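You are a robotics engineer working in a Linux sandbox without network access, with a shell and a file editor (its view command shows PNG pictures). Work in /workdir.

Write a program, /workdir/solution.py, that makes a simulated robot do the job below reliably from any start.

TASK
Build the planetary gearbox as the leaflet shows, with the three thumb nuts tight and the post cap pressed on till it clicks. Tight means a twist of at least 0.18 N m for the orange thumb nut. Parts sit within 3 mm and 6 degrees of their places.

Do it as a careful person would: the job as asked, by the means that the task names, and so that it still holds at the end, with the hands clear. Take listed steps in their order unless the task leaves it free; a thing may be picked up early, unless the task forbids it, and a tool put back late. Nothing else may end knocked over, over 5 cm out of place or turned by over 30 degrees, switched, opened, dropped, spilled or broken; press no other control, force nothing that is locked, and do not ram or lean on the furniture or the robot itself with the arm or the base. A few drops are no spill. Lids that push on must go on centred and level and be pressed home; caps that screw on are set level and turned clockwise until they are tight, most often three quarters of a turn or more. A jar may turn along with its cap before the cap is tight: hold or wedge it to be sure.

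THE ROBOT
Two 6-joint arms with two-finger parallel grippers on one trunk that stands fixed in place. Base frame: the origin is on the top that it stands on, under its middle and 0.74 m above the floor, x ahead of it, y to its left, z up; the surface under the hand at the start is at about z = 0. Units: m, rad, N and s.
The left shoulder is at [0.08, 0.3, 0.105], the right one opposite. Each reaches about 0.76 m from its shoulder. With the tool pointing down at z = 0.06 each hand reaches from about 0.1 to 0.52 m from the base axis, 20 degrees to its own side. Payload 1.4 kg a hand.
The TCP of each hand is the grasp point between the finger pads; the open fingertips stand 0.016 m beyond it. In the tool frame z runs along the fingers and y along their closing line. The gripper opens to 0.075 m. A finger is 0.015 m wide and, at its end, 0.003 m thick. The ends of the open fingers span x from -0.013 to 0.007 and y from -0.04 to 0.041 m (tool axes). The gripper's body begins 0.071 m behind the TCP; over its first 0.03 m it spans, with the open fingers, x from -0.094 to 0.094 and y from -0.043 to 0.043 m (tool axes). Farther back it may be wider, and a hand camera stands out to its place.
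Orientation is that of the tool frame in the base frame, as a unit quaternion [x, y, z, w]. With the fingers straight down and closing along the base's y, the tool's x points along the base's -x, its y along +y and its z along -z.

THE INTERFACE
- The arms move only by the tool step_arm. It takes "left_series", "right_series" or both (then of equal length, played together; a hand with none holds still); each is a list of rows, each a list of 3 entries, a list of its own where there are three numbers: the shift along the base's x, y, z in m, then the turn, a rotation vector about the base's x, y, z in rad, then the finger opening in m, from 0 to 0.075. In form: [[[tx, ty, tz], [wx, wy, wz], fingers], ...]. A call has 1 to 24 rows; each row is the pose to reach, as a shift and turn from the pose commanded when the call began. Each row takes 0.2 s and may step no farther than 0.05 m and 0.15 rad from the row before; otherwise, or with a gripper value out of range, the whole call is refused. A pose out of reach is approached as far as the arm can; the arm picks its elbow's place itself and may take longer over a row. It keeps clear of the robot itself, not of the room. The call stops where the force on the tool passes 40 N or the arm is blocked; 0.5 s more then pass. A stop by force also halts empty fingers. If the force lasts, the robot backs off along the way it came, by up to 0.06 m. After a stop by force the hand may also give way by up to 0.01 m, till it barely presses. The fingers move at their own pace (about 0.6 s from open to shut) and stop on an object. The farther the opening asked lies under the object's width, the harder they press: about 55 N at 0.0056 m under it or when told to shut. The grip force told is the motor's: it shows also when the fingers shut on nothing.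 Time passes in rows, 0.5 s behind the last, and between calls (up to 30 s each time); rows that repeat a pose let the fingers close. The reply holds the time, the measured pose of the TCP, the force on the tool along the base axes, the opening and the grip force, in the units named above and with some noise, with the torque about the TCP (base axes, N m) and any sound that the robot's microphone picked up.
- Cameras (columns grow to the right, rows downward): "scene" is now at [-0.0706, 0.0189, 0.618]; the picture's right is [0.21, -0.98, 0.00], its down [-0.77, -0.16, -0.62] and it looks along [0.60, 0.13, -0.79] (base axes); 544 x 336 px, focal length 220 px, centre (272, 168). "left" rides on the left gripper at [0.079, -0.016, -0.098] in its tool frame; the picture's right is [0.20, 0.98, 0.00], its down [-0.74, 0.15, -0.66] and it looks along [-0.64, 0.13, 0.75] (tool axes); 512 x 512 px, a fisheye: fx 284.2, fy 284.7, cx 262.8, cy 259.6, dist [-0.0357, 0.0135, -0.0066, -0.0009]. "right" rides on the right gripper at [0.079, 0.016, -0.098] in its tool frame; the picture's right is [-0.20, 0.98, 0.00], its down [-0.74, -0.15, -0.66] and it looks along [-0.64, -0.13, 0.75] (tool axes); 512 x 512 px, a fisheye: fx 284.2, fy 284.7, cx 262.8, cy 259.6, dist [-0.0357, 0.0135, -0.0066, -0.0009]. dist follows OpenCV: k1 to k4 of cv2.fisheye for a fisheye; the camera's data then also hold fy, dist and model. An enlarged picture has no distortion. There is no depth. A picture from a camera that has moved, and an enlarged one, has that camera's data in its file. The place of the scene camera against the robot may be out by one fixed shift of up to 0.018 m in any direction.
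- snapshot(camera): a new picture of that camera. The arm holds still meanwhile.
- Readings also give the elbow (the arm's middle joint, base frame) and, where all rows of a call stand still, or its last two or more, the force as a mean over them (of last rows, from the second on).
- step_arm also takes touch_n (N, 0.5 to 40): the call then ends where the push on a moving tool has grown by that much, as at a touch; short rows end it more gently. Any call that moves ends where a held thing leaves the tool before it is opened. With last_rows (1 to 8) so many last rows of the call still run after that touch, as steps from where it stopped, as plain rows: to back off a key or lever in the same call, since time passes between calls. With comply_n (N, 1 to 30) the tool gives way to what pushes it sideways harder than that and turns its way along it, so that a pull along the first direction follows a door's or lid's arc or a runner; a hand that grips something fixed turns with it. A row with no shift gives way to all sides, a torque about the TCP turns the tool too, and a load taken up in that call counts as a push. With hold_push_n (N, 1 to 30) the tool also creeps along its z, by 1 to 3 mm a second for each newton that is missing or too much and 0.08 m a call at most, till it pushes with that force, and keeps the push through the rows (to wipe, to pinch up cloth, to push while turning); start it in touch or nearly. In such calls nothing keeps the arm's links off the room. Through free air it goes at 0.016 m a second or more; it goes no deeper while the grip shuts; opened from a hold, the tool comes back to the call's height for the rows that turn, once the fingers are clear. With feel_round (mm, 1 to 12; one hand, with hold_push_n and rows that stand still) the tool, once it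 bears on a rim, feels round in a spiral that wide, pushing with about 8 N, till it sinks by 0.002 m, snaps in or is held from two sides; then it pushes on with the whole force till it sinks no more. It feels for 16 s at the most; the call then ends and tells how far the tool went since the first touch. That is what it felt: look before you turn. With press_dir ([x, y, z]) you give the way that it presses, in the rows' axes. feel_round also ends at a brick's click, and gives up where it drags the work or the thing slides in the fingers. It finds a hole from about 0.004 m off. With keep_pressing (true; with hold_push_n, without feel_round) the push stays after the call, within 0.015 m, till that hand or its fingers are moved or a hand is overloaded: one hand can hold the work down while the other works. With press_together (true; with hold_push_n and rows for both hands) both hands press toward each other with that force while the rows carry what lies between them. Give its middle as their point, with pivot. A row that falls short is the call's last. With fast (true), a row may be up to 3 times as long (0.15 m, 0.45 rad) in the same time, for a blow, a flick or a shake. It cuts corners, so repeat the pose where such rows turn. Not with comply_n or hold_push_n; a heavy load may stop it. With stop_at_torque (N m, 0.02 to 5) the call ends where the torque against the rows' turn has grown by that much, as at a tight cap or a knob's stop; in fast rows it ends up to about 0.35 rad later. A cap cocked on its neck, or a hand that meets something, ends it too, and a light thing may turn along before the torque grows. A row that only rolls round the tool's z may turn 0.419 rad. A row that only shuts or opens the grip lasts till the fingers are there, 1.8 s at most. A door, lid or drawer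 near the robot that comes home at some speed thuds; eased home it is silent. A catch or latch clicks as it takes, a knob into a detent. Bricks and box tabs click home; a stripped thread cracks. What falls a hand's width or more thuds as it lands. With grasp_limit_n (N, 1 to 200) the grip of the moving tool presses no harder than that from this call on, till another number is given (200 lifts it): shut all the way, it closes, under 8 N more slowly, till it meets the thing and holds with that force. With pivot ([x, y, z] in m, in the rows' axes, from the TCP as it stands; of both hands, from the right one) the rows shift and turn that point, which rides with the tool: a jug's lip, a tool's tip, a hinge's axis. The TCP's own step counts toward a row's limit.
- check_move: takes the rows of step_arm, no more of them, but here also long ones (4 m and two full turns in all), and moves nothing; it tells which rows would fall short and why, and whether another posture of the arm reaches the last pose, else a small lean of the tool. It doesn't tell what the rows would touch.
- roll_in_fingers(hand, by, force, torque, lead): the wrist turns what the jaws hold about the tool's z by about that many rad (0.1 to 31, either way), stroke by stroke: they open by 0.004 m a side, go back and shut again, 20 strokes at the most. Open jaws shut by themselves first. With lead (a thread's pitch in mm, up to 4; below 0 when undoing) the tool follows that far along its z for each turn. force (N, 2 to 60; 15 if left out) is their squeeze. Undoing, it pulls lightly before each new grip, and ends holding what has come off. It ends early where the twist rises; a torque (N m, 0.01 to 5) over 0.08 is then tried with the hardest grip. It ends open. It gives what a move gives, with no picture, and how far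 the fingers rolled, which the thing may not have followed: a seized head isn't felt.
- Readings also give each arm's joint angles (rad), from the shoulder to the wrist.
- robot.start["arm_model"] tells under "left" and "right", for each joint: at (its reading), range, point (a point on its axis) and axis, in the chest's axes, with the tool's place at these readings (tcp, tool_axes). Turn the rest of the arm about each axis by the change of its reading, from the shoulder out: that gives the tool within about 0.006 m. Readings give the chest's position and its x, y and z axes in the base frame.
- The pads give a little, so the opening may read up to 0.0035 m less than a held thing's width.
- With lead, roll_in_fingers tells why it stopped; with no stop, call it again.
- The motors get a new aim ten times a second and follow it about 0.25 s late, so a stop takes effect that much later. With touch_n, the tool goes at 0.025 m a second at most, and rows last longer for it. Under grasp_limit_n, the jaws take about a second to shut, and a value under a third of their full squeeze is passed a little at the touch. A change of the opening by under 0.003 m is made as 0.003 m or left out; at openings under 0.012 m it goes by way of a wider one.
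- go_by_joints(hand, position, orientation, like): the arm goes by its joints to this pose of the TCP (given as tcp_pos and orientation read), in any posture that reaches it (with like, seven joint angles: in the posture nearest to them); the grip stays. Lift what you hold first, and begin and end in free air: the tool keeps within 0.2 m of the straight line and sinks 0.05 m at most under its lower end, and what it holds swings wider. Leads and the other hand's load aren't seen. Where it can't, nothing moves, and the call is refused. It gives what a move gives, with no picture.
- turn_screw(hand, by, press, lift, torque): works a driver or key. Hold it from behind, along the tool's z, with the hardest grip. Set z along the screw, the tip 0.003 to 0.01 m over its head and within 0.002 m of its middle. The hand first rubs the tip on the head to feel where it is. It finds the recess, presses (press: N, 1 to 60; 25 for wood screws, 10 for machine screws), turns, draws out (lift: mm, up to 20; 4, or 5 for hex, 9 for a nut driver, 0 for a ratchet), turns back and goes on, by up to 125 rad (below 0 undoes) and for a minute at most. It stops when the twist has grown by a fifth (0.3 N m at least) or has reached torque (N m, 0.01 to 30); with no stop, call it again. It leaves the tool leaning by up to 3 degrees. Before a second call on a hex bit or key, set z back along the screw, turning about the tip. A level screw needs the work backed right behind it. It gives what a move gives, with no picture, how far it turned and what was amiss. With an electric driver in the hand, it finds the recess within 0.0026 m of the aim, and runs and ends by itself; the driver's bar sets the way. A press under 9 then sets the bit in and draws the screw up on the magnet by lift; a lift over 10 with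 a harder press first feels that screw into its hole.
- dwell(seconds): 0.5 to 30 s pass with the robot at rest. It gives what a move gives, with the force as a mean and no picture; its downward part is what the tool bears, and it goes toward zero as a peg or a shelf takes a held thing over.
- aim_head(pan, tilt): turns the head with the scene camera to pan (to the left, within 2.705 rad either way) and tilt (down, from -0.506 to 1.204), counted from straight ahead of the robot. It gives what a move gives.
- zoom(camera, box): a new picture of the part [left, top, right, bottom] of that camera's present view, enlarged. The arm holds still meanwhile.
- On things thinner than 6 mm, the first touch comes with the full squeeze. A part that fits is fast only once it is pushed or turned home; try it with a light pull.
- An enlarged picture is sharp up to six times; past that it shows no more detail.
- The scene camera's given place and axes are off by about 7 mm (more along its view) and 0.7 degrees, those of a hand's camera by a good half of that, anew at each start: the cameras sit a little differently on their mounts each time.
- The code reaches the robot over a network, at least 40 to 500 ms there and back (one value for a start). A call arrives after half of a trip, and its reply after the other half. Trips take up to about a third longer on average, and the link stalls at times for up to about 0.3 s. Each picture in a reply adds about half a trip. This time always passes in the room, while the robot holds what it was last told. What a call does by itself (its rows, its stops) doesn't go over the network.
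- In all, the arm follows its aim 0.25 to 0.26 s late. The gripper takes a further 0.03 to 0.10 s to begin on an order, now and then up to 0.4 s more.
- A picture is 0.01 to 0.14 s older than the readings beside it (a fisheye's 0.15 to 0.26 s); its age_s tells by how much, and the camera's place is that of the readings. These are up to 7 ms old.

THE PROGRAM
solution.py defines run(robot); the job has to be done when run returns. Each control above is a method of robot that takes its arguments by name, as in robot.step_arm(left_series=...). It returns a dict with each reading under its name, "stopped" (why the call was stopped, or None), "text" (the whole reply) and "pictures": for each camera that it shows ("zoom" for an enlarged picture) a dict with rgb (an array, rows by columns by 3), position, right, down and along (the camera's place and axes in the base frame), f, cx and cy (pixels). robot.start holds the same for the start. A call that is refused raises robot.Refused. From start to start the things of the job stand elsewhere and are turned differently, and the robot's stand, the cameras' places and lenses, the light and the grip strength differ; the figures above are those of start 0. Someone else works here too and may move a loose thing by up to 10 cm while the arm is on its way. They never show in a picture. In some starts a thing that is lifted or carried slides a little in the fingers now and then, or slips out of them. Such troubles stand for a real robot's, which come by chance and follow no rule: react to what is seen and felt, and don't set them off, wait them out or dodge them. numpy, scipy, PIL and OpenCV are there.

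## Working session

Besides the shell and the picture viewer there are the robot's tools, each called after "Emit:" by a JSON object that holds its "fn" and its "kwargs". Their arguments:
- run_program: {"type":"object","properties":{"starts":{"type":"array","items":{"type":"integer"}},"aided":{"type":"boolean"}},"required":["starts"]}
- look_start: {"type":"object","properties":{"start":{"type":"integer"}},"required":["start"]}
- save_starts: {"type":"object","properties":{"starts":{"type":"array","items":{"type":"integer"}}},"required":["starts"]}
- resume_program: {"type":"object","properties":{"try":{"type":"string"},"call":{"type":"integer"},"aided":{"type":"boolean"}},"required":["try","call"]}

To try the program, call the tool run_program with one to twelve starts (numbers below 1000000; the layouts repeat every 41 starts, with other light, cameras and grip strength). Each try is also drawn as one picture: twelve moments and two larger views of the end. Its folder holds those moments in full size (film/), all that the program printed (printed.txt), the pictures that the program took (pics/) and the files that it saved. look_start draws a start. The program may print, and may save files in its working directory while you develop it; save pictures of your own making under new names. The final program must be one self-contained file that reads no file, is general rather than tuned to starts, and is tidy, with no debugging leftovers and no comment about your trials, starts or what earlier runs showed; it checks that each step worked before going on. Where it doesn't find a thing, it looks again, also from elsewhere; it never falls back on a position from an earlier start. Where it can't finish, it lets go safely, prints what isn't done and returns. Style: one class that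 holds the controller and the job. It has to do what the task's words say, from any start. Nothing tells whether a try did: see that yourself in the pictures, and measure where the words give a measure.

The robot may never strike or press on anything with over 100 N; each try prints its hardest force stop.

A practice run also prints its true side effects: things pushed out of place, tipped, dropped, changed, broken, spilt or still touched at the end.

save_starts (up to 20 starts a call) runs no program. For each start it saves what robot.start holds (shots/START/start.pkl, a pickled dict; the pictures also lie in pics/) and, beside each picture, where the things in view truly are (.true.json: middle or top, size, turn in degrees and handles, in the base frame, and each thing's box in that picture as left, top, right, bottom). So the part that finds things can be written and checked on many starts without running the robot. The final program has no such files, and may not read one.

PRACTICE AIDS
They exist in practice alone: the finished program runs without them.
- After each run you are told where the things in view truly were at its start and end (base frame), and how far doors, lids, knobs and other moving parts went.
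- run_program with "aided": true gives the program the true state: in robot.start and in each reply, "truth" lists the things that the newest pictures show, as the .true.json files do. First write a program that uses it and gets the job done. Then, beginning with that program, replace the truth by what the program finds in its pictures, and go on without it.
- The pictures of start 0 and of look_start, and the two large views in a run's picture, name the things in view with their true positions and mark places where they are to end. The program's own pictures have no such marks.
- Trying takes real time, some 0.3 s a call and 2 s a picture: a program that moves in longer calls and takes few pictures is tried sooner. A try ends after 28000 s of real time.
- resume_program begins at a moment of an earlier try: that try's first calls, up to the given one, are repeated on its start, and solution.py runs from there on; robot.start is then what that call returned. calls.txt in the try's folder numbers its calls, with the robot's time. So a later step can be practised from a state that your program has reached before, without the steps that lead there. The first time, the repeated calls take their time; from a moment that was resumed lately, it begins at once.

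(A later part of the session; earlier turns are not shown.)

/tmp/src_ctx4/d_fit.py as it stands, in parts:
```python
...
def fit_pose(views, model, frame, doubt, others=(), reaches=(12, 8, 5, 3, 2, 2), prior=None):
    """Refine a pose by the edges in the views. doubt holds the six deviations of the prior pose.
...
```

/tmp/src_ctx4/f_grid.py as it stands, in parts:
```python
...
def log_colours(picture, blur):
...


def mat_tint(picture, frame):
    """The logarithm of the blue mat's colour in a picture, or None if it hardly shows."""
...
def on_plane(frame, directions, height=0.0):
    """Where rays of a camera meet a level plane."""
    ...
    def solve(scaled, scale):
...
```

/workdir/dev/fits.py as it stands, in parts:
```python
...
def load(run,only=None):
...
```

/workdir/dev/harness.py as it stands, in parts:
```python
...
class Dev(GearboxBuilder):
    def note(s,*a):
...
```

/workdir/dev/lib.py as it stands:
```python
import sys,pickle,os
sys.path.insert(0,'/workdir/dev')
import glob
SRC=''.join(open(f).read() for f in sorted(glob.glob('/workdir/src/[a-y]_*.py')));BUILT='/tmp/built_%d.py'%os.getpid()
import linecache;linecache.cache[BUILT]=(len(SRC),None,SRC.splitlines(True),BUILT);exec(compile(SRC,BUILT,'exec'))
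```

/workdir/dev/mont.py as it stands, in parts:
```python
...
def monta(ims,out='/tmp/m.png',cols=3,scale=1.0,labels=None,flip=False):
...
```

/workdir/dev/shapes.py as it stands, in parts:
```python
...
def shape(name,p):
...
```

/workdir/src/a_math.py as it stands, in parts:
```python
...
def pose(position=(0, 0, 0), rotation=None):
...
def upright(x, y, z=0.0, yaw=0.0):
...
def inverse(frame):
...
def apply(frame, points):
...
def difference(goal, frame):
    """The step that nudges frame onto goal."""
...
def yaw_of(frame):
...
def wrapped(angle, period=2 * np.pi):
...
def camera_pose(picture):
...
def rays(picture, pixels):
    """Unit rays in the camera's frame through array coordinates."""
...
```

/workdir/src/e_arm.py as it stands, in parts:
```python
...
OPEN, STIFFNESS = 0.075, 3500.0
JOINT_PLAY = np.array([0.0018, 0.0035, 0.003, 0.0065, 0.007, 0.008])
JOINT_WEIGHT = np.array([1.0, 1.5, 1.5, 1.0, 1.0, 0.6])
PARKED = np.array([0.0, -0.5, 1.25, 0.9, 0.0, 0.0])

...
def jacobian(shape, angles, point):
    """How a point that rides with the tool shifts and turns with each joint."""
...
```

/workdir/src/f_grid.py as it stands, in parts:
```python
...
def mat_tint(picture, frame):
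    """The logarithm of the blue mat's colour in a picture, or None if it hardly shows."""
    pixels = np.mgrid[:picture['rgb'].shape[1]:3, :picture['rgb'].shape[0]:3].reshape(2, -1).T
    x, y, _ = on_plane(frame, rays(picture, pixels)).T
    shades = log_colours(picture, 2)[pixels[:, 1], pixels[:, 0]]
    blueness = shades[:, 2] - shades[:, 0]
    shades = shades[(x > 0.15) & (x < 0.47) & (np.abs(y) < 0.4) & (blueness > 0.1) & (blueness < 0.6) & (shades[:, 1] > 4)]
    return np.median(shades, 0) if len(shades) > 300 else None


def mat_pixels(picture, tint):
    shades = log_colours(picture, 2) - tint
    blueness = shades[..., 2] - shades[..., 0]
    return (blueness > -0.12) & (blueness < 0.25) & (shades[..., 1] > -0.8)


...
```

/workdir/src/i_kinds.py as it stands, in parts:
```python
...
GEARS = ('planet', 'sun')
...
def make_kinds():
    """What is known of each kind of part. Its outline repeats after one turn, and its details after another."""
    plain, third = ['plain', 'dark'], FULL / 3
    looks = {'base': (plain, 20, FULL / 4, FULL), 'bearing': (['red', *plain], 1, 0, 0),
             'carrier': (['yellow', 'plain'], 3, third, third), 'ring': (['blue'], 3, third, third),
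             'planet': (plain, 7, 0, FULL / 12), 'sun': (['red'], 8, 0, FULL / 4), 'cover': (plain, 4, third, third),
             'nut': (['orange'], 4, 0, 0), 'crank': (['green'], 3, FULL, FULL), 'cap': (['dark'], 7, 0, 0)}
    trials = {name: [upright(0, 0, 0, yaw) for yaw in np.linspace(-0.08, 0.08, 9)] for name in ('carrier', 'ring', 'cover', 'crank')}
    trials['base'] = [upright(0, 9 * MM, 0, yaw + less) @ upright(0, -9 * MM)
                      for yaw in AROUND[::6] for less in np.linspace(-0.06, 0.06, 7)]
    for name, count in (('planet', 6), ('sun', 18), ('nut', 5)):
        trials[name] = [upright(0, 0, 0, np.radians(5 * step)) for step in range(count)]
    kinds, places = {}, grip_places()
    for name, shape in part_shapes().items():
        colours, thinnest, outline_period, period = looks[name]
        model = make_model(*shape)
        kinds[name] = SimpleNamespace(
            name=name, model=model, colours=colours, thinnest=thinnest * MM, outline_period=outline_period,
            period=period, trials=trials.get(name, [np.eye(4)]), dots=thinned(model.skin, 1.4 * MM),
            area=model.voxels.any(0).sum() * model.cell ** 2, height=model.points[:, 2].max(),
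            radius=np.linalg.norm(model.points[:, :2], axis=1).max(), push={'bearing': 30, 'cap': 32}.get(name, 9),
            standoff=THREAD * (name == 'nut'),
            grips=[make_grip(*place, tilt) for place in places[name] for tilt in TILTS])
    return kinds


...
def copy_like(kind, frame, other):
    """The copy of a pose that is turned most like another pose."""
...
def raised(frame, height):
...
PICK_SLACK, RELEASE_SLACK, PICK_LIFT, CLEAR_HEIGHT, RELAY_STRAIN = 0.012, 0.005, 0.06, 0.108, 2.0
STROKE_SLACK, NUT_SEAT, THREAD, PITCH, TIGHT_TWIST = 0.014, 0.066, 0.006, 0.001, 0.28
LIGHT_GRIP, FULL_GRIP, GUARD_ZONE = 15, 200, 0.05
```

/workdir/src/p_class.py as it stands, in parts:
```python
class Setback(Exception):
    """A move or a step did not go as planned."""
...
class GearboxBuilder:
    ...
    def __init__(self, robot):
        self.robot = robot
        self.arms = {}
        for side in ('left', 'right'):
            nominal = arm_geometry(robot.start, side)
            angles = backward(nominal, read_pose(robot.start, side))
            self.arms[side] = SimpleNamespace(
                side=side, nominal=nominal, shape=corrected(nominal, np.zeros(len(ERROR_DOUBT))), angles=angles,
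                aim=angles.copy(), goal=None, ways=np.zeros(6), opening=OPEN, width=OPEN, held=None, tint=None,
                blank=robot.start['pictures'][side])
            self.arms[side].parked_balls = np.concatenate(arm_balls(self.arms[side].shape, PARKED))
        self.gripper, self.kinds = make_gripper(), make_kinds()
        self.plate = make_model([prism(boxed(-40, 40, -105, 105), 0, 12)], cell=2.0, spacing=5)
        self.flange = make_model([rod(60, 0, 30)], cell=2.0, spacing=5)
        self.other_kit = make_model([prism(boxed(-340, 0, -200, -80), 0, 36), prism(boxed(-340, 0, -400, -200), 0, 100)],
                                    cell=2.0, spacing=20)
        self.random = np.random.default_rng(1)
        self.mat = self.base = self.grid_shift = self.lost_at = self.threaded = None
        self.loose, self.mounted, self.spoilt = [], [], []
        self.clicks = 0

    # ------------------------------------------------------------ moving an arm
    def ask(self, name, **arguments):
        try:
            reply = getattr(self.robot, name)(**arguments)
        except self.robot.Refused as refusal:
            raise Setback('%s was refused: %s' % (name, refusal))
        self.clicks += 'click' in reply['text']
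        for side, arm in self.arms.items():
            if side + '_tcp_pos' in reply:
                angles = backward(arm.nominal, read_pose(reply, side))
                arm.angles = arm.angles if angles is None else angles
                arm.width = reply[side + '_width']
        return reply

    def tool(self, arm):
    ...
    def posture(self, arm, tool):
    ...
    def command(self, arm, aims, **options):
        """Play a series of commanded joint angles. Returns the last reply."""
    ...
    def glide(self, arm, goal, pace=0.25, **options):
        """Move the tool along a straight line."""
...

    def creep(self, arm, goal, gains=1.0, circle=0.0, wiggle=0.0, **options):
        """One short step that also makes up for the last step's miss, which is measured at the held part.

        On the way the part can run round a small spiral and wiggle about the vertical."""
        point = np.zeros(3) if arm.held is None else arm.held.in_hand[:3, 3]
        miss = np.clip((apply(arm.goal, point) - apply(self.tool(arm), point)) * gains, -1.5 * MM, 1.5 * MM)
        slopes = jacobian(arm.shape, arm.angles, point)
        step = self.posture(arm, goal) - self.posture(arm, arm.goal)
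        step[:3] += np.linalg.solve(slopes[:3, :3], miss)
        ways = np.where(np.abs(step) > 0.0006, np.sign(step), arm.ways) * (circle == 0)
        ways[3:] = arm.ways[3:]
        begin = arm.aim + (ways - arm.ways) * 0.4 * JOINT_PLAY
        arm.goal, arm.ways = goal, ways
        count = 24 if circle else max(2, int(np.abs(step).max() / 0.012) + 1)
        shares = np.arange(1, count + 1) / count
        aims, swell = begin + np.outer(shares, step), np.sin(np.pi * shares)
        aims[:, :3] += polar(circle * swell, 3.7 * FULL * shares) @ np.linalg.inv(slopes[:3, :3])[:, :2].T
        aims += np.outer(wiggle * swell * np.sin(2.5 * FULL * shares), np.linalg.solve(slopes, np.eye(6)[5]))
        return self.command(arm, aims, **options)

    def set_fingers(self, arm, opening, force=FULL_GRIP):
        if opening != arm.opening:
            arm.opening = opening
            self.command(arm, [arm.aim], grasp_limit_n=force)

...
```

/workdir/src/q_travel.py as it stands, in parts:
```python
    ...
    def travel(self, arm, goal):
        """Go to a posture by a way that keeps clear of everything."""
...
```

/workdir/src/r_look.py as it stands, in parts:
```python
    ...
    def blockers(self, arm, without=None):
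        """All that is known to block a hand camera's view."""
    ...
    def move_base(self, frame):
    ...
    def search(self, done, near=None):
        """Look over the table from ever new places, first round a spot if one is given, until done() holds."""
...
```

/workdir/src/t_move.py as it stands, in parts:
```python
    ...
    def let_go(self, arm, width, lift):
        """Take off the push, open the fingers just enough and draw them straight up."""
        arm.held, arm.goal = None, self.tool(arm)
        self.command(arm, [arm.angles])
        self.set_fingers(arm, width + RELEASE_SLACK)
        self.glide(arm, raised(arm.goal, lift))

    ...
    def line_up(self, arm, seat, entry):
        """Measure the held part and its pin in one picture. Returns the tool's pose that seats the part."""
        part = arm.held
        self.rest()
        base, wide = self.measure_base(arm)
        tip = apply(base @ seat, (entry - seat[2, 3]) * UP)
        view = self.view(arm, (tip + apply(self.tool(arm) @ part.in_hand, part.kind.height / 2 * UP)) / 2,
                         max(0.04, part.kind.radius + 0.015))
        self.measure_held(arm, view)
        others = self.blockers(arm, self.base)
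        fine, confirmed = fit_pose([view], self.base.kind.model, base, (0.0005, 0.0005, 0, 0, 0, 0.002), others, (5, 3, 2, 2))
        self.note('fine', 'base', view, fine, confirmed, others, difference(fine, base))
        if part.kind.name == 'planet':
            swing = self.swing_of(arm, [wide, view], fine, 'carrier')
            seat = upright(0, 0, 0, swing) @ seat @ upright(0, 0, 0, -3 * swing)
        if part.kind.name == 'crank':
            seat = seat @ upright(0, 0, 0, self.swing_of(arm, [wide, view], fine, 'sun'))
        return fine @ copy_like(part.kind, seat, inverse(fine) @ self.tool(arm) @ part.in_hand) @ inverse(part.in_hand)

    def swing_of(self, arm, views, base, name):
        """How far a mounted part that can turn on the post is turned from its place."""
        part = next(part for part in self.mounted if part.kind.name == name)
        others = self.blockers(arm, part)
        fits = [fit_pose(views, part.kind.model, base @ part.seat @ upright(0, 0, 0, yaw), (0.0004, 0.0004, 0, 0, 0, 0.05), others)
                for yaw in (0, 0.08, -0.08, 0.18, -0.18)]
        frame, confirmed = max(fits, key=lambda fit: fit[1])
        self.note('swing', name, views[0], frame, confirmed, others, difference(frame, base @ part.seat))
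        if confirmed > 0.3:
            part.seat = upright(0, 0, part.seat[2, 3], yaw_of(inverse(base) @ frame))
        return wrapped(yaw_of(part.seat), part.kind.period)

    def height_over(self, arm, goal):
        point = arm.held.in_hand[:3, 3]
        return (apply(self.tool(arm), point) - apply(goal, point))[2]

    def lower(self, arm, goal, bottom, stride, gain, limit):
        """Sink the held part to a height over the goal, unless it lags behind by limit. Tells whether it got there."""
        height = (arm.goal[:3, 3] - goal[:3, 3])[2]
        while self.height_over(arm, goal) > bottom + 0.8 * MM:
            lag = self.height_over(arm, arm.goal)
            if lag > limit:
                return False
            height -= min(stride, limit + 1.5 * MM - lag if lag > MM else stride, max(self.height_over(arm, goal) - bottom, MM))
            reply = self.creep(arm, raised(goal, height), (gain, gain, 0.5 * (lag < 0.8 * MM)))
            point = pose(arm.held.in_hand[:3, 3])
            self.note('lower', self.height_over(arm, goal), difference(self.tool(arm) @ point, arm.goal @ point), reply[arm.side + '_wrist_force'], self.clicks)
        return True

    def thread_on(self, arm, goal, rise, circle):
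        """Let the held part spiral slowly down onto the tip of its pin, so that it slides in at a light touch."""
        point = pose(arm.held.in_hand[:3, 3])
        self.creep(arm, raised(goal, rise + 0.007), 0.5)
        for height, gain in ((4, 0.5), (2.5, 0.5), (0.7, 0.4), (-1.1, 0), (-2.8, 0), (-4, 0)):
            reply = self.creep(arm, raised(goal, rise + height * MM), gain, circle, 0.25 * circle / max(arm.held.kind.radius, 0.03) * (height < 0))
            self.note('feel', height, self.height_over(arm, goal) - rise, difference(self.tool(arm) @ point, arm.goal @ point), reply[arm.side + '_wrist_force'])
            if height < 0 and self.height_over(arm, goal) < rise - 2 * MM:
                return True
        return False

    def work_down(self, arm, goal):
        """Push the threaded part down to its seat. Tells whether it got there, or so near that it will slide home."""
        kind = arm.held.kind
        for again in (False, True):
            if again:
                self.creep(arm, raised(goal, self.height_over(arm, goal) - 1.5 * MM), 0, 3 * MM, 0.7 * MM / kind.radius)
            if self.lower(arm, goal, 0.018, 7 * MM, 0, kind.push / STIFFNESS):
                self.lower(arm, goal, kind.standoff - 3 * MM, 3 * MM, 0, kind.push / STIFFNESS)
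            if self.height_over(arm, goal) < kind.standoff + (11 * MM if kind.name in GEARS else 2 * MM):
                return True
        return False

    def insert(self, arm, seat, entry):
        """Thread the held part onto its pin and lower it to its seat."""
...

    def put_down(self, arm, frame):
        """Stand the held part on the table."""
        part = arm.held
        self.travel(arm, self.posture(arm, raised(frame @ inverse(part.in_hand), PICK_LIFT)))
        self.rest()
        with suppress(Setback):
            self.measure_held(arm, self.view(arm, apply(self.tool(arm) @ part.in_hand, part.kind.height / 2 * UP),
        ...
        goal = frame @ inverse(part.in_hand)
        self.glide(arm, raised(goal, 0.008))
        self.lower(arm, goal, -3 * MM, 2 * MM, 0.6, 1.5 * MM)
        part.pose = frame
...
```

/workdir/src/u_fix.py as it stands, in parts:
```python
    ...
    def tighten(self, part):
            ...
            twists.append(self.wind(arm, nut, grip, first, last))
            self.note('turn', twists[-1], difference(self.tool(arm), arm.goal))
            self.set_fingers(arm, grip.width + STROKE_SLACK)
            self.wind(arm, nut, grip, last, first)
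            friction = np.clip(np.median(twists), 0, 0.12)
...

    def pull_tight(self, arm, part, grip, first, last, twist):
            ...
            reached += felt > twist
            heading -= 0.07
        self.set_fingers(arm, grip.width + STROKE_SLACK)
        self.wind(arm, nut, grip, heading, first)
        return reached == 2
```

```bash
cd /workdir; cat > dev/tints.py <<'E'
exec(open('/workdir/dev/lib.py').read())
np.set_printoptions(precision=2,suppress=True,linewidth=200)
for d in sorted(glob.glob('/workdir/shots/*/start.pkl'),key=lambda s:int(s.split('/')[-2])):
    S=pickle.load(open(d,'rb'));out=[]
    for cam in ('scene','left','right'):
        picture=S['pictures'][cam];frame=camera_pose(picture)
        pixels = np.mgrid[:picture['rgb'].shape[1]:3, :picture['rgb'].shape[0]:3].reshape(2, -1).T
        x, y, _ = on_plane(frame, rays(picture, pixels)).T
        sh = log_colours(picture, 2)[pixels[:, 1], pixels[:, 0]];b=sh[:,2]-sh[:,0]
        u=(x > 0.15) & (x < 0.47) & (np.abs(y) < 0.4) & (b<.6)&(sh[:,1]>4)
        t=mat_tint(picture,frame)
        out.append('%s %s %s'%(np.percentile(b[u],[10,50,85]),'none' if t is None else '%.2f'%(t[2]-t[0]),'' if t is None else '%.0f'%np.exp(t[1])))
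    print(d.split('/')[-2],' | '.join(out))
E
python dev/tints.py
```

```text
0 [0.06 0.29 0.31] 0.28 144 | [0.2  0.31 0.34] 0.32 149 | [0.04 0.3  0.33] 0.30 138
1 [0.03 0.28 0.3 ] 0.28 117 | [-0.17  0.25  0.28] 0.27 120 | [-0.05  0.2   0.23] 0.22 137
2 [0.09 0.34 0.35] 0.30 154 | [-0.16  0.23  0.27] 0.24 168 | [-0.02  0.29  0.31] 0.30 132
3 [0.05 0.26 0.28] 0.24 147 | [0.11 0.29 0.31] 0.28 117 | [0.06 0.31 0.36] 0.32 110
4 [-0.18  0.1   0.23] 0.22 126 | [0.03 0.19 0.21] 0.21 120 | [-0.04  0.18  0.29] 0.25 75
5 [-0.05  0.2   0.23] 0.22 158 | [0.18 0.35 0.38] 0.34 173 | [0.07 0.33 0.36] 0.33 151
6 [-0.06  0.24  0.27] 0.25 112 | [-0.21  0.21  0.24] 0.22 115 | [-0.02  0.23  0.26] 0.24 142
7 [-0.03  0.23  0.25] 0.24 148 | [-0.21  0.22  0.25] 0.23 121 | [-0.05  0.21  0.23] 0.21 137
8 [0.01 0.33 0.39] 0.36 168 | [0.14 0.32 0.34] 0.32 140 | [0.02 0.25 0.28] 0.26 137
9 [-0.14  0.2   0.26] 0.25 156 | [-0.2   0.21  0.24] 0.23 149 | [0.03 0.27 0.29] 0.28 148
10 [-0.18  0.11  0.21] 0.20 152 | [0.14 0.3  0.32] 0.27 110 | [-0.07  0.15  0.21] 0.20 107
11 [-0.15  0.12  0.22] 0.21 144 | [-0.14  0.24  0.25] 0.25 137 | [-0.04  0.19  0.25] 0.22 110
12 [-0.08  0.24  0.32] 0.30 132 | [0.12 0.3  0.32] 0.28 124 | [-0.01  0.24  0.28] 0.26 128
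13 [-0.25  0.08  0.12] 0.11 146 | [0.06 0.23 0.25] 0.23 142 | [-0.12  0.11  0.14] 0.12 153
14 [-0.06  0.24  0.3 ] 0.28 154 | [-0.07  0.21  0.33] 0.27 137 | [0.04 0.28 0.35] 0.30 138
15 [-0.17  0.15  0.22] 0.20 126 | [-0.    0.16  0.18] 0.17 147 | [-0.07  0.17  0.21] 0.20 128
82 [-0.14  0.08  0.09] none  | [0.06 0.18 0.2 ] 0.18 155 | [-0.12  0.12  0.15] 0.14 152
123 [0.09 0.33 0.36] 0.32 144 | [0.07 0.18 0.2 ] 0.18 121 | [-0.11  0.14  0.18] 0.16 106
124 [-0.06  0.19  0.22] 0.22 123 | [-0.15  0.27  0.3 ] 0.29 133 | [0.   0.25 0.28] 0.27 128
125 [0.13 0.34 0.37] 0.31 135 | [-0.01  0.37  0.41] 0.37 156 | [0.09 0.37 0.4 ] 0.35 140
126 [-0.01  0.23  0.25] 0.24 146 | [-0.06  0.19  0.22] 0.21 120 | [-0.05  0.18  0.25] 0.20 86
127 [-0.16  0.12  0.22] 0.21 156 | [0.04 0.19 0.22] 0.21 157 | [-0.09  0.15  0.23] 0.21 95
128 [-0.05  0.16  0.18] 0.17 168 | [-0.03  0.11  0.13] 0.12 143 | [-0.06  0.19  0.22] 0.20 123
129 [-0.14  0.18  0.2 ] 0.19 142 | [-0.14  0.28  0.32] 0.29 132 | [0.   0.25 0.27] 0.26 154
130 [0.07 0.32 0.34] 0.32 118 | [-0.08  0.34  0.37] 0.35 134 | [0.13 0.4  0.42] 0.40 113
131 [-0.21  0.11  0.16] 0.15 167 | [0.03 0.2  0.21] 0.20 167 | [-0.17  0.07  0.09] 0.10 147
132 [-0.29  0.06  0.14] 0.14 135 | [-0.2   0.23  0.26] 0.24 119 | [-0.02  0.22  0.25] 0.25 125
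133 [-0.05  0.23  0.33] 0.27 151 | [0.18 0.33 0.36] 0.29 155 | [0.1  0.34 0.39] 0.30 142
134 [-0.1   0.24  0.28] 0.26 152 | [-0.17  0.23  0.24] 0.23 185 | [-0.    0.24  0.3 ] 0.26 97
135 [-0.23  0.08  0.14] 0.14 163 | [0.07 0.23 0.26] 0.24 143 | [0.01 0.26 0.29] 0.27 131
136 [-0.15  0.18  0.24] 0.23 155 | [0.01 0.18 0.2 ] 0.19 140 | [-0.06  0.18  0.2 ] 0.19 125
137 [-0.12  0.18  0.24] 0.22 142 | [-0.19  0.07  0.21] 0.20 139 | [-0.02  0.2   0.26] 0.24 107
138 [-0.09  0.24  0.3 ] 0.27 136 | [0.09 0.26 0.29] 0.27 139 | [0.06 0.31 0.35] 0.31 134
164 [0.2  0.44 0.45] 0.41 150 | [0.2  0.29 0.32] 0.29 165 | [0.03 0.28 0.32] 0.28 139
165 [-0.18  0.08  0.09] none  | [-0.17  0.23  0.26] 0.24 153 | [-0.09  0.15  0.16] 0.15 165
166 [-0.06  0.15  0.17] 0.16 142 | [-0.23  0.17  0.21] 0.19 142 | [-0.18  0.11  0.13] 0.13 167
```

```bash
cd /workdir; python - <<'E'
import sys;sys.path.insert(0,'/workdir/dev')
from mont import monta
import cv2,glob,json,numpy as np
out=[]
for run,at in (('031_start87',(.307,.54)),('031_start97',(.16,.279))):
    fs=[]
    for f in sorted(glob.glob('runs/%s/pics/*_zoom.json'%run)):
        j=json.load(open(f));p=np.array(j['position'])
        if np.linalg.norm(p[:2]-at)<.12 and p[2]<.2: fs.append(f[:-4]+'png')
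    print(run,fs);out+=fs[:4]
monta([cv2.imread(f)[::-1,::-1,::-1] for f in out],cols=4,labels=out,scale=.6)
E
```

```text
031_start87 ['runs/031_start87/pics/411_zoom.png', 'runs/031_start87/pics/512_zoom.png', 'runs/031_start87/pics/529_zoom.png', 'runs/031_start87/pics/544_zoom.png', 'runs/031_start87/pics/559_zoom.png', 'runs/031_start87/pics/571_zoom.png', 'runs/031_start87/pics/585_zoom.png', 'runs/031_start87/pics/608_zoom.png', 'runs/031_start87/pics/625_zoom.png', 'runs/031_start87/pics/687_zoom.png', 'runs/031_start87/pics/701_zoom.png', 'runs/031_start87/pics/723_zoom.png', 'runs/031_start87/pics/740_zoom.png', 'runs/031_start87/pics/752_zoom.png', 'runs/031_start87/pics/766_zoom.png', 'runs/031_start87/pics/798_zoom.png', 'runs/031_start87/pics/809_zoom.png', 'runs/031_start87/pics/827_zoom.png', 'runs/031_start87/pics/841_zoom.png', 'runs/031_start87/pics/855_zoom.png', 'runs/031_start87/pics/871_zoom.png', 'runs/031_start87/pics/889_zoom.png', 'runs/031_start87/pics/906_zoom.png', 'runs/031_start87/pics/918_zoom.png', 'runs/031_start87/pics/938_zoom.png']
031_start97 ['runs/031_start97/pics/1099_zoom.png', 'runs/031_start97/pics/1186_zoom.png', 'runs/031_start97/pics/1188_zoom.png', 'runs/031_start97/pics/1189_zoom.png', 'runs/031_start97/pics/1288_zoom.png', 'runs/031_start97/pics/1441_zoom.png', 'runs/031_start97/pics/2270_zoom.png', 'runs/031_start97/pics/2271_zoom.png', 'runs/031_start97/pics/2276_zoom.png', 'runs/031_start97/pics/2277_zoom.png', 'runs/031_start97/pics/2292_zoom.png', 'runs/031_start97/pics/2293_zoom.png', 'runs/031_start97/pics/2447_zoom.png', 'runs/031_start97/pics/2448_zoom.png', 'runs/031_start97/pics/2460_zoom.png', 'runs/031_start97/pics/2461_zoom.png', 'runs/031_start97/pics/2473_zoom.png', 'runs/031_start97/pics/2474_zoom.png',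 'runs/031_start97/pics/2486_zoom.png', 'runs/031_start97/pics/2487_zoom.png', 'runs/031_start97/pics/2499_zoom.png', 'runs/031_start97/pics/2500_zoom.png', 'runs/031_start97/pics/488_zoom.png', 'runs/031_start97/pics/634_zoom.png', 'runs/031_start97/pics/646_zoom.png', 'runs/031_start97/pics/811_zoom.png', 'runs/031_start97/pics/900_zoom.png', 'runs/031_start97/pics/902_zoom.png', 'runs/031_start97/pics/903_zoom.png', 'runs/031_start97/pics/991_zoom.png']
```

View /tmp/m.png

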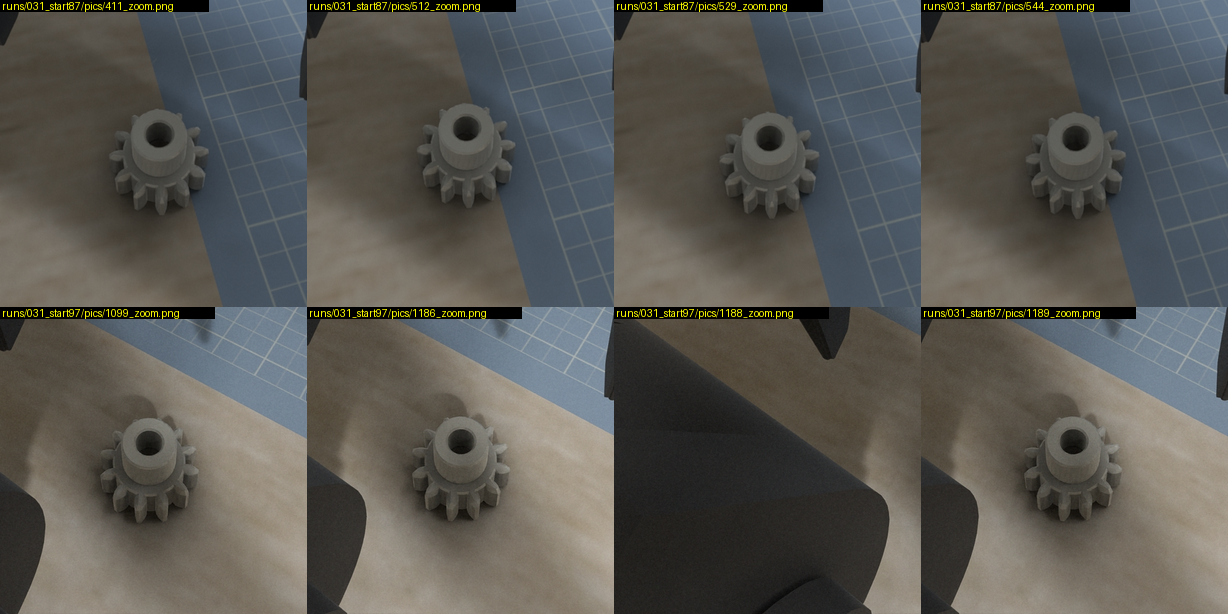

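```bash
cd /workdir; awk '$1>=2004 && $1<=2166' runs/031_start97/notes.txt | grep -v 'base base' | cut -c1-120; awk '$1>=2212 && $1<=2341' runs/031_start97/notes.txt | grep -E 'stroke|turn|tight' | cut -c1-100;awk '$1>=2433 && $1<=2551' runs/031_start97/notes.txt | grep -E 'stroke|turn|tight' | cut -c1-100; python - <<'E'
import pickle
L=pickle.load(open('runs/031_start97/log.pkl','rb'))
print(L[2112][2]['text']);print(len(L[2112][1]['left_series']))
print([ (i,L[i][0][:4],L[i][2].get('t')) for i in range(2009,2024)])
E
```

```text
2004 on pin nut  (382.4 188.3 72.4 y-75.4 t0.1) 0.7452  [-0.1 0.1 6.3|-0.0 0.0 10.5]
2004 stroke left 8.029 3.84 0.225
2012 at nut [0.3 -0.2 -1.6|-0.0 -0.2 0.1]
2015 turn 0.06 [1.3 0.2 -2.6|-0.1 -0.5 1.0]
2022 at nut [-0.0 -0.3 -1.7|-0.1 -0.3 -0.1]
2025 turn -0.01 [1.6 1.2 -1.7|0.2 -0.8 0.9]
2032 at nut [0.1 0.3 -0.5|0.1 -0.4 -0.1]
2035 turn 0.03 [0.7 0.2 -1.2|-0.0 -0.6 1.2]
2042 at nut [1.5 0.1 -1.2|0.1 -0.3 -0.1]
2045 turn 0.05 [0.5 0.7 -1.7|-0.3 -0.8 0.6]
2052 at nut [-0.4 0.3 -0.7|0.1 -0.4 -0.3]
2055 turn 0.07 [0.6 0.4 -2.2|-0.3 -0.6 1.0]
2062 at nut [-0.9 0.8 -0.7|0.0 -0.2 -0.4]
2065 turn 0.01 [0.3 0.6 -1.8|-0.2 -0.2 0.6]
2072 at nut [1.9 -0.2 -0.9|-0.0 -0.5 -0.1]
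2075 turn 0.07 [0.8 0.0 -2.0|-0.1 -0.9 1.0]
2082 at nut [0.5 0.0 -1.1|0.1 -0.4 -0.3]
2085 turn 0.08 [1.2 1.2 -1.6|0.1 -0.6 0.9]
2092 at nut [1.1 0.5 -0.7|-0.0 -0.5 -0.1]
2095 turn 0.15 [1.2 0.8 -1.2|0.0 -1.0 1.2]
2102 at nut [2.0 0.2 -0.8|-0.1 -0.6 -0.1]
2104 tight 0.13 0.34 [1.3 1.1 -1.2|0.1 0.2 -0.0]
2105 tight 0.19 0.34 [1.2 1.2 -1.2|-0.0 0.1 1.1]
2106 tight 0.23 0.34 [1.2 1.1 -0.9|-0.2 0.1 1.3]
2107 tight 0.22 0.34 [1.2 1.1 -1.0|-0.1 0.2 1.4]
2108 tight 0.27 0.34 [1.1 0.7 -1.2|-0.3 0.3 1.6]
2109 tight 0.3 0.34 [0.8 0.1 -0.9|-0.2 0.4 1.4]
2110 tight 0.36 0.34 [0.9 -0.2 -1.2|-0.3 0.2 1.7]
2111 tight 0.38 0.34 [1.2 -0.5 -1.1|-0.2 0.3 2.2]
2112 SETBACK left arm: a pose was out of reach
2119 on pin nut  (383.4 189.4 66.1 y-66.1 t0.1) 0.709  [0.1 -0.3 0.2|0.1 0.0 20.4]
2119 stroke left 8.029 3.84 0.225
2126 at nut [-0.4 -0.0 -1.2|0.0 -0.2 0.0]
2129 turn 0.17 [-1.3 -0.3 -1.0|-0.7 0.1 1.8]
2136 at nut [-0.4 0.1 0.2|0.2 -0.6 0.2]
2139 turn 0.18 [-0.1 0.2 -1.1|-0.5 0.1 1.7]
2146 at nut [-0.2 1.2 -0.7|0.3 -0.1 0.4]
2149 turn 0.22 [-0.3 -0.1 -1.5|-0.6 -0.1 2.0]
2156 at nut [0.3 0.9 -0.3|0.2 -0.5 0.4]
2158 tight 0.45 0.4 [0.8 1.2 -0.4|-0.1 -0.2 2.7]
2159 tight 0.48 0.4 [0.6 1.2 -0.4|-0.0 0.1 2.7]
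2166 on pin nut  (382.9 188.0 66.0 y-73.5 t0.1) 0.7322  [0.5 -0.0 0.1|0.0 0.1 13.3]
2166 CHECKPOINT nut t= 3795 real 5708 cpu 77.68
2223 stroke left 8.029 3.84 0.225
2233 turn 0.08 [-0.0 -0.0 -0.7|-0.6 1.2 2.1]
2243 turn 0.05 [1.0 0.6 -0.2|-0.7 0.8 2.3]
2253 turn 0.05 [0.6 0.6 -0.4|-0.9 1.2 1.9]
2263 turn 0.04 [0.9 0.9 -0.9|-0.9 1.0 2.0]
2273 turn 0.07 [-0.2 0.2 -0.6|-0.7 0.7 1.6]
2283 turn 0.06 [0.2 0.8 -0.7|-0.7 0.9 2.0]
2293 turn 0.03 [0.8 0.5 -0.4|-0.5 0.6 2.1]
2303 turn 0.05 [0.0 0.1 -1.0|-0.8 0.9 1.8]
2313 turn 0.07 [0.6 0.7 -0.8|-0.4 0.8 2.1]
2323 turn 0.21 [-0.5 -0.3 -0.7|-0.8 1.1 2.5]
2332 tight 0.28 0.335 [1.8 1.7 -0.3|0.6 0.3 2.8]
2333 tight 0.39 0.335 [2.1 1.6 -0.3|0.6 0.1 3.6]
2334 tight 0.44 0.335 [1.8 1.4 -0.5|0.7 0.1 3.6]
2433 stroke left 7.679 3.491 0.225
2443 turn 0.08 [0.7 0.1 -2.3|-0.3 0.9 1.4]
2453 turn 0.03 [1.6 0.9 -1.2|-0.3 0.4 1.2]
2463 turn 0.04 [2.3 1.3 -1.4|-0.5 0.9 1.2]
2473 turn 0.04 [2.1 1.4 -2.3|-0.7 0.5 1.2]
2483 turn 0.06 [1.6 0.7 -1.4|-0.3 0.4 1.6]
2493 turn 0.06 [1.9 0.9 -2.3|-0.5 0.5 1.4]
2503 turn 0.07 [1.1 1.1 -2.0|-0.4 0.5 1.5]
2513 turn 0.07 [0.8 0.2 -2.6|-0.8 0.6 1.1]
2523 turn 0.08 [1.6 1.4 -2.0|-0.4 0.7 1.2]
2533 turn 0.27 [0.2 0.2 -3.0|-0.7 0.7 2.1]
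2542 tight 0.32 0.345 [0.8 0.3 -1.9|0.8 0.4 1.4]
2543 tight 0.43 0.345 [0.9 0.2 -1.9|0.6 0.3 1.8]
2544 tight 0.46 0.345 [0.8 0.3 -1.9|0.5 0.2 2.6]
t: 3679.3
left_tcp_pos: [0.3898, 0.1883, 0.0874]
left_orientation: [-0.596, 0.803, -0.007, -0.002]
left_wrist_force: [0.3, 0.7, -0.6]
left_mean force: [0.01, 0.1, 0.05]
left_moment: [-0.02, 0.01, -0.01]
left_width: 0.0399
left_finger_force: 0.1
left_joint angles: [0.195, 0.297, 0.0, 1.635, 1.203, 1.56, 1.473]
left_elbow: [0.155, 0.2812, 0.358]
left hand out of reach, approached as far as the arm can: row 1 (row 1: the arm can't take that pose from this posture; short by 0.0 m and 0.052 rad)
right_tcp_pos: [0.3619, -0.3033, 0.4594]
right_orientation: [0.0, 0.733, -0.007, 0.68]
right_wrist_force: [0.3, -0.5, -0.4]
right_mean force: [-0.11, -0.15, -0.01]
right_moment: [0.0, 0.01, 0.0]
right_width: 0.0749
right_finger_force: 0.1
right_joint angles: [-0.009, -0.497, 0.0, 1.487, 0.658, 1.574, -0.01]
right_elbow: [-0.0459, -0.2989, 0.3371]
left joints allow a turn about the tool's z of: [3.665, -0.524]
chest position: [0.0001, 0.0, 0.1049]
chest axes: [[1.0, 0.0, 0.0], [0.0, 1.0, 0.0], [0.0, 0.0, 1.0]]
head pan, tilt: [0.4, 1.049]
1
[(2009, 'dwel', 3405.8), (2010, 'zoom', None), (2011, 'step', 3407.7), (2012, 'step', 3409.0), (2013, 'step', 3411.1), (2014, 'step', 3416.8), (2015, 'step', 3420.9), (2016, 'step', 3422.2), (2017, 'step', 3427.9), (2018, 'step', 3431.9), (2019, 'dwel', 3433.3), (2020, 'zoom', None), (2021, 'step', 3435.2), (2022, 'step', 3436.6), (2023, 'step', 3438.6)]
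```

```bash
cd /workdir; cp -r src /workdir/data/src_ctx6a; python - <<'E'
import re
def sub(p,a,b,n=1):
    s=open(p).read();assert a in s,(p,a);open(p,'w').write(s.replace(a,b) if n==0 else s.replace(a,b,n))
def cut(p,start,end,new):
    s=open(p).read();i=s.index(start);j=s.index(end,i) if end else len(s);open(p,'w').write(s[:i]+new+s[j:])

# mat tint relative
cut('src/f_grid.py',"    shades = shades[(x > 0.15)","\n\n\ndef mat_pixels","""    likely = (x > 0.15) & (x < 0.47) & (np.abs(y) < 0.4) & (blueness > -0.02) & (blueness < 0.62) & (shades[:, 1] > 4)
    if likely.sum() < 300:
        return None
    return np.median(shades[likely & (blueness > np.percentile(blueness[likely], 80) - 0.1)], 0)""")

# creep
cut('src/p_class.py',"    def creep(","    def set_fingers",'''    def creep(self, arm, goal, level=0.0, down=None):
        """One short step that also makes up for a share of the last step's level and vertical miss at the held part."""
        point = np.zeros(3) if arm.held is None else arm.held.in_hand[:3, 3]
        wide = arm.held is not None and arm.held.kind.wide
        joints, ways = [0, 1, 2, 5][:3 + wide], arm.ways.copy()
        miss = difference(arm.goal @ pose(point), self.tool(arm) @ pose(point))
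        miss *= (level, level, level if down is None else down, 0, 0, level)
        miss = np.clip(miss, -MOST_MISS, MOST_MISS)
        step = self.posture(arm, goal) - self.posture(arm, arm.goal)
        step[joints] += np.linalg.solve(jacobian(arm.shape, arm.angles, point)[np.ix_(joints, joints)], miss[joints])
        ways[joints] = np.where(np.abs(step) > 0.0006, np.sign(step), ways)[joints]
        begin = arm.aim + (ways - arm.ways) * 0.4 * JOINT_PLAY
        arm.goal, arm.ways = goal, ways
        count = max(2, int(np.abs(step).max() / 0.012) + 1)
        return self.command(arm, begin + np.outer(np.arange(1, count + 1) / count, step))

    def relax(self, arm):
        """Take all push and twist off the hand."""
        arm.goal = self.tool(arm)
        self.command(arm, [arm.angles])

''')
sub('src/p_class.py',"self.clicks += 'click' in reply['text']","self.clicks += bool(re.search('heard:.*(click|snap)', reply['text']))")
sub('src/p_class.py',"        self.clicks = 0\n","        self.clicks, self.base_astray = 0, False\n")
sub('src/e_arm.py',"PARKED =","MOST_MISS = np.r_[[1.5 * MM] * 3, [0.015] * 3]\nPARKED =")
sub('src/i_kinds.py',"push={'bearing': 30, 'cap': 32}.get(name, 9),\n            standoff=THREAD * (name == 'nut'),","pressed=name in ('bearing', 'cap'),\n            standoff=THREAD * (name == 'nut'), wide=name in ('ring', 'cover'),")
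sub('src/i_kinds.py',"LIGHT_GRIP, FULL_GRIP, GUARD_ZONE = 15, 200, 0.05","LIGHT_GRIP, FULL_GRIP, LIGHT_PUSH, FIRM_PUSH, GUARD_ZONE = 15, 200, 9, 33, 0.05")

sub('src/t_move.py',"""        arm.held, arm.goal = None, self.tool(arm)
        self.command(arm, [arm.angles])
""","""        arm.held = None
        self.relax(arm)
""")
cut('src/t_move.py',"    def height_over(","    def put_down",'''    def height_over(self, arm, goal):
        point = arm.held.in_hand[:3, 3]
        return (apply(self.tool(arm), point) - apply(goal, point))[2]

    def turned_goal(self, arm, goal, yaw):
        """The tool's pose that turns the held part by so much about its own axis."""
        return goal @ arm.held.in_hand @ upright(0, 0, 0, yaw) @ inverse(arm.held.in_hand)

    def lower(self, arm, goal, bottom, stride, push, level=0.0):
        """Sink the held part to a height over the goal, unless it takes more than that push. Tells whether it got there."""
        height, force, clicks = (arm.goal[:3, 3] - goal[:3, 3])[2], 0, self.clicks
        while self.height_over(arm, goal) > bottom + 0.8 * MM and not (self.clicks > clicks and arm.held.kind.name == 'cap'):
            lag = self.height_over(arm, arm.goal)
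            if (force > push - 2 and lag > 0.6 * push / STIFFNESS) or lag > 1.8 * push / STIFFNESS:
                return False
            left = (push - force) / STIFFNESS + MM if lag > MM else stride
            height -= max(min(stride, left, self.height_over(arm, goal) - bottom), MM)
            force = self.creep(arm, raised(goal, height), level, 0.5 * (lag < 0.8 * MM))[arm.side + '_wrist_force'][2]
            point = pose(arm.held.in_hand[:3, 3])
            self.note('lower', self.height_over(arm, goal), difference(self.tool(arm) @ point, arm.goal @ point), force, self.clicks)
        return True

    def thread_on(self, arm, goal, seat, entry):
        """Hover just over the pin, look again and come straight down. Returns the newest goal and whether the pin is in."""
        kind, rise, point = arm.held.kind, entry - seat[2, 3], pose(arm.held.in_hand[:3, 3])
        self.glide(arm, raised(goal, rise + 0.011), 0.2)
        for height in (7, 4.5, 3.5):
            self.creep(arm, raised(goal, rise + height * MM), 0.8)
        for _ in range(4):
            goal = self.line_up(arm, seat, entry)
            miss = difference(self.tool(arm) @ point, goal @ point)
            self.note('seen', self.height_over(arm, goal) - rise, miss)
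            if np.linalg.norm(miss[:2]) + kind.wide * kind.radius * abs(miss[5]) < 1.4 * MM:
                break
            for _ in range(2):
                self.creep(arm, raised(goal, rise + 0.003), 0.8)
        for height, level, down in ((2.2, 0.8, 0.8), (0.7, 0.6, 0), (-1.3, 0, 0), (-3.3, 0, 0), (-5, 0, 0)):
            reply = self.creep(arm, raised(goal, rise + height * MM), level, down)
            self.note('feel', height, self.height_over(arm, goal) - rise, difference(self.tool(arm) @ point, arm.goal @ point), reply[arm.side + '_wrist_force'])
            if self.height_over(arm, goal) + 0.25 * max(self.height_over(arm, arm.goal), 0) < rise - 2 * MM:
                return goal, True
        return goal, False

    def work_down(self, arm, goal):
        """Push the threaded part down to its seat. A gear whose teeth butt is eased, turned a little and tried again."""
        kind = arm.held.kind
        push, bottom = (FIRM_PUSH, -9 * MM) if kind.pressed else (LIGHT_PUSH, kind.standoff - 3 * MM)
        for yaw in (0, 0.13, -0.13, 0.26, -0.26) if kind.name in GEARS else (0,):
            aim = self.turned_goal(arm, goal, yaw)
            if yaw:
                self.note('twist', yaw)
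                height = self.height_over(arm, goal) + 1.5 * MM
                self.creep(arm, raised(arm.goal, height - (arm.goal[2, 3] - goal[2, 3])))
                self.creep(arm, raised(aim, height))
            if self.lower(arm, aim, 0.004 if kind.pressed else 0.018, 7 * MM, push):
                self.lower(arm, aim, bottom, 3 * MM, push)
            if self.height_over(arm, goal) < 11 * MM:
                break

    def turn_back(self, arm):
        """Turn the seated sun, and with it the whole train of gears, to where the leaflet shows it."""
        frame = inverse(self.base.pose) @ self.tool(arm) @ arm.held.in_hand
        yaw = wrapped(yaw_of(frame), arm.held.kind.period)
        self.note('turn back', yaw)
        if abs(yaw) > 0.04 and frame[2, 3] < 0.03:
            self.relax(arm)
            self.glide(arm, self.turned_goal(arm, raised(arm.goal, 1.5 * MM), -yaw), 0.3)

    def leave_on_pin(self, arm, goal, seat):
        """Bring the threaded part down as far as it goes, and let go of it."""
        kind = arm.held.kind
        with suppress(Setback):
            self.work_down(arm, goal)
            if kind.name == 'sun':
                self.turn_back(arm)
        self.let_go(arm, arm.width + 0.0015, max(0.02, CLEAR_HEIGHT - kind.standoff - seat[2, 3] - arm.goal[2, 3] + goal[2, 3]))

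    def insert(self, arm, seat, entry):
        """Thread the held part onto its pin and leave it at its seat."""
        part, rise = arm.held, entry - seat[2, 3]
        if part.kind.name == 'sun':
            seat = seat @ upright(0, 0, 0, 4 * self.swing_of('carrier'))
        goal = self.base.pose @ seat @ inverse(part.in_hand)
        self.spoilt.append(goal)
        self.travel(arm, self.posture(arm, raised(goal, CLEAR_HEIGHT - seat[2, 3])))
        goal = self.line_up(arm, seat, entry)
        self.glide(arm, raised(goal, self.height_over(arm, goal) - 0.003))
        for _ in range(6):
            goal, threaded = self.thread_on(arm, goal, seat, entry)
            if threaded and (part.kind.pressed or self.lower(arm, goal, rise - 4.5 * MM, 2 * MM, LIGHT_PUSH)):
                return self.leave_on_pin(arm, goal, seat)
            self.note('jam', self.height_over(arm, goal) - rise)
            self.glide(arm, raised(goal, rise + 0.014), 0.15)
        raise Setback('the %s does not go onto its pin' % part.kind.name)

''')
sub('src/t_move.py',"self.lower(arm, goal, -3 * MM, 2 * MM, 0.6, 1.5 * MM)","self.lower(arm, goal, -3 * MM, 2 * MM, 5, 0.6)")
cut('src/t_move.py',"        if part.kind.name == 'planet':\n            swing","    def height_over",'''        if part.kind.name == 'planet':
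            self.measure_swing(arm, [wide, view], fine, 'carrier')
            swing = self.swing_of('carrier')
            seat = upright(0, 0, 0, swing) @ seat @ upright(0, 0, 0, -3 * swing)
        if part.kind.name == 'crank':
            self.measure_swing(arm, [wide, view], fine, 'sun')
            seat = seat @ upright(0, 0, 0, self.swing_of('sun'))
        return fine @ copy_like(part.kind, seat, inverse(fine) @ self.tool(arm) @ part.in_hand) @ inverse(part.in_hand)

    def mounted_part(self, name):
        return next(part for part in self.mounted if part.kind.name == name)

    def swing_of(self, name):
        """How far a mounted part that can turn on the post is turned from its place."""
        part = self.mounted_part(name)
        return wrapped(yaw_of(part.seat), part.kind.period)

    def set_swing(self, name, swing):
        """Note that a part has turned on the post, and with the carrier its planets."""
        change = swing - self.swing_of(name)
        for part in self.mounted:
            if part.kind.name == name:
                part.seat = upright(0, 0, 0, change) @ part.seat
            elif (name, part.kind.name) == ('carrier', 'planet'):
                part.seat = upright(0, 0, 0, change) @ part.seat @ upright(0, 0, 0, -3 * change)
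        self.move_base(self.base.pose)

    def measure_swing(self, arm, views, base, name):
        part = self.mounted_part(name)
        others = self.blockers(arm, part)
        fits = [fit_pose(views, part.kind.model, base @ part.seat @ upright(0, 0, 0, yaw), (0.0004, 0.0004, 0, 0, 0, 0.05), others)
                for yaw in (0, 0.08, -0.08, 0.18, -0.18)]
        frame, confirmed = max(fits, key=lambda fit: fit[1])
        self.note('swing', name, views[0], frame, confirmed, others, difference(frame, base @ part.seat))
        if confirmed > 0.3:
            self.set_swing(name, wrapped(yaw_of(inverse(base) @ frame), part.kind.period))

''')
sub('src/u_fix.py',"""            self.note('turn', twists[-1], difference(self.tool(arm), arm.goal))
""","""            self.note('turn', twists[-1], difference(self.tool(arm), arm.goal))
            self.relax(arm)
""")
sub('src/u_fix.py',"""            heading -= 0.07
""","""            heading -= 0.07
        self.relax(arm)
""")
E
grep -n "gains\|\.push\|circle" src/*.py; grep -n "creep(" src/*.py
```

```text
src/f_grid.py:134:# Its errors: joint offsets (6), joint gains (6), shift and lean of the foot (6), camera mount (6), wrist length (1).
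src/h_find.py:4:# A colour is the logarithm of red over green, of blue over green and of green, against the mat's; with deviations.
src/h_find.py:26:    """For each cell of a map, the number of its colour. Plain and dark are also judged against the surroundings."""
src/q_travel.py:156:            raise Setback('the %s arm could not be measured against the mat' % arm.side)
src/p_class.py:113:    def creep(self, arm, goal, level=0.0, down=None):
src/t_move.py:30:            self.creep(arm, raised(tool, height), 0.8)
src/t_move.py:148:            force = self.creep(arm, raised(goal, height), level, 0.5 * (lag < 0.8 * MM))[arm.side + '_wrist_force'][2]
src/t_move.py:158:            self.creep(arm, raised(goal, rise + height * MM), 0.8)
src/t_move.py:166:                self.creep(arm, raised(goal, rise + 0.003), 0.8)
src/t_move.py:168:            reply = self.creep(arm, raised(goal, rise + height * MM), level, down)
src/t_move.py:183:                self.creep(arm, raised(arm.goal, height - (arm.goal[2, 3] - goal[2, 3])))
src/t_move.py:184:                self.creep(arm, raised(aim, height))
src/u_fix.py:38:            self.creep(arm, nut @ upright(0, 0, 0, heading) @ grip.tool, 0.7)
```

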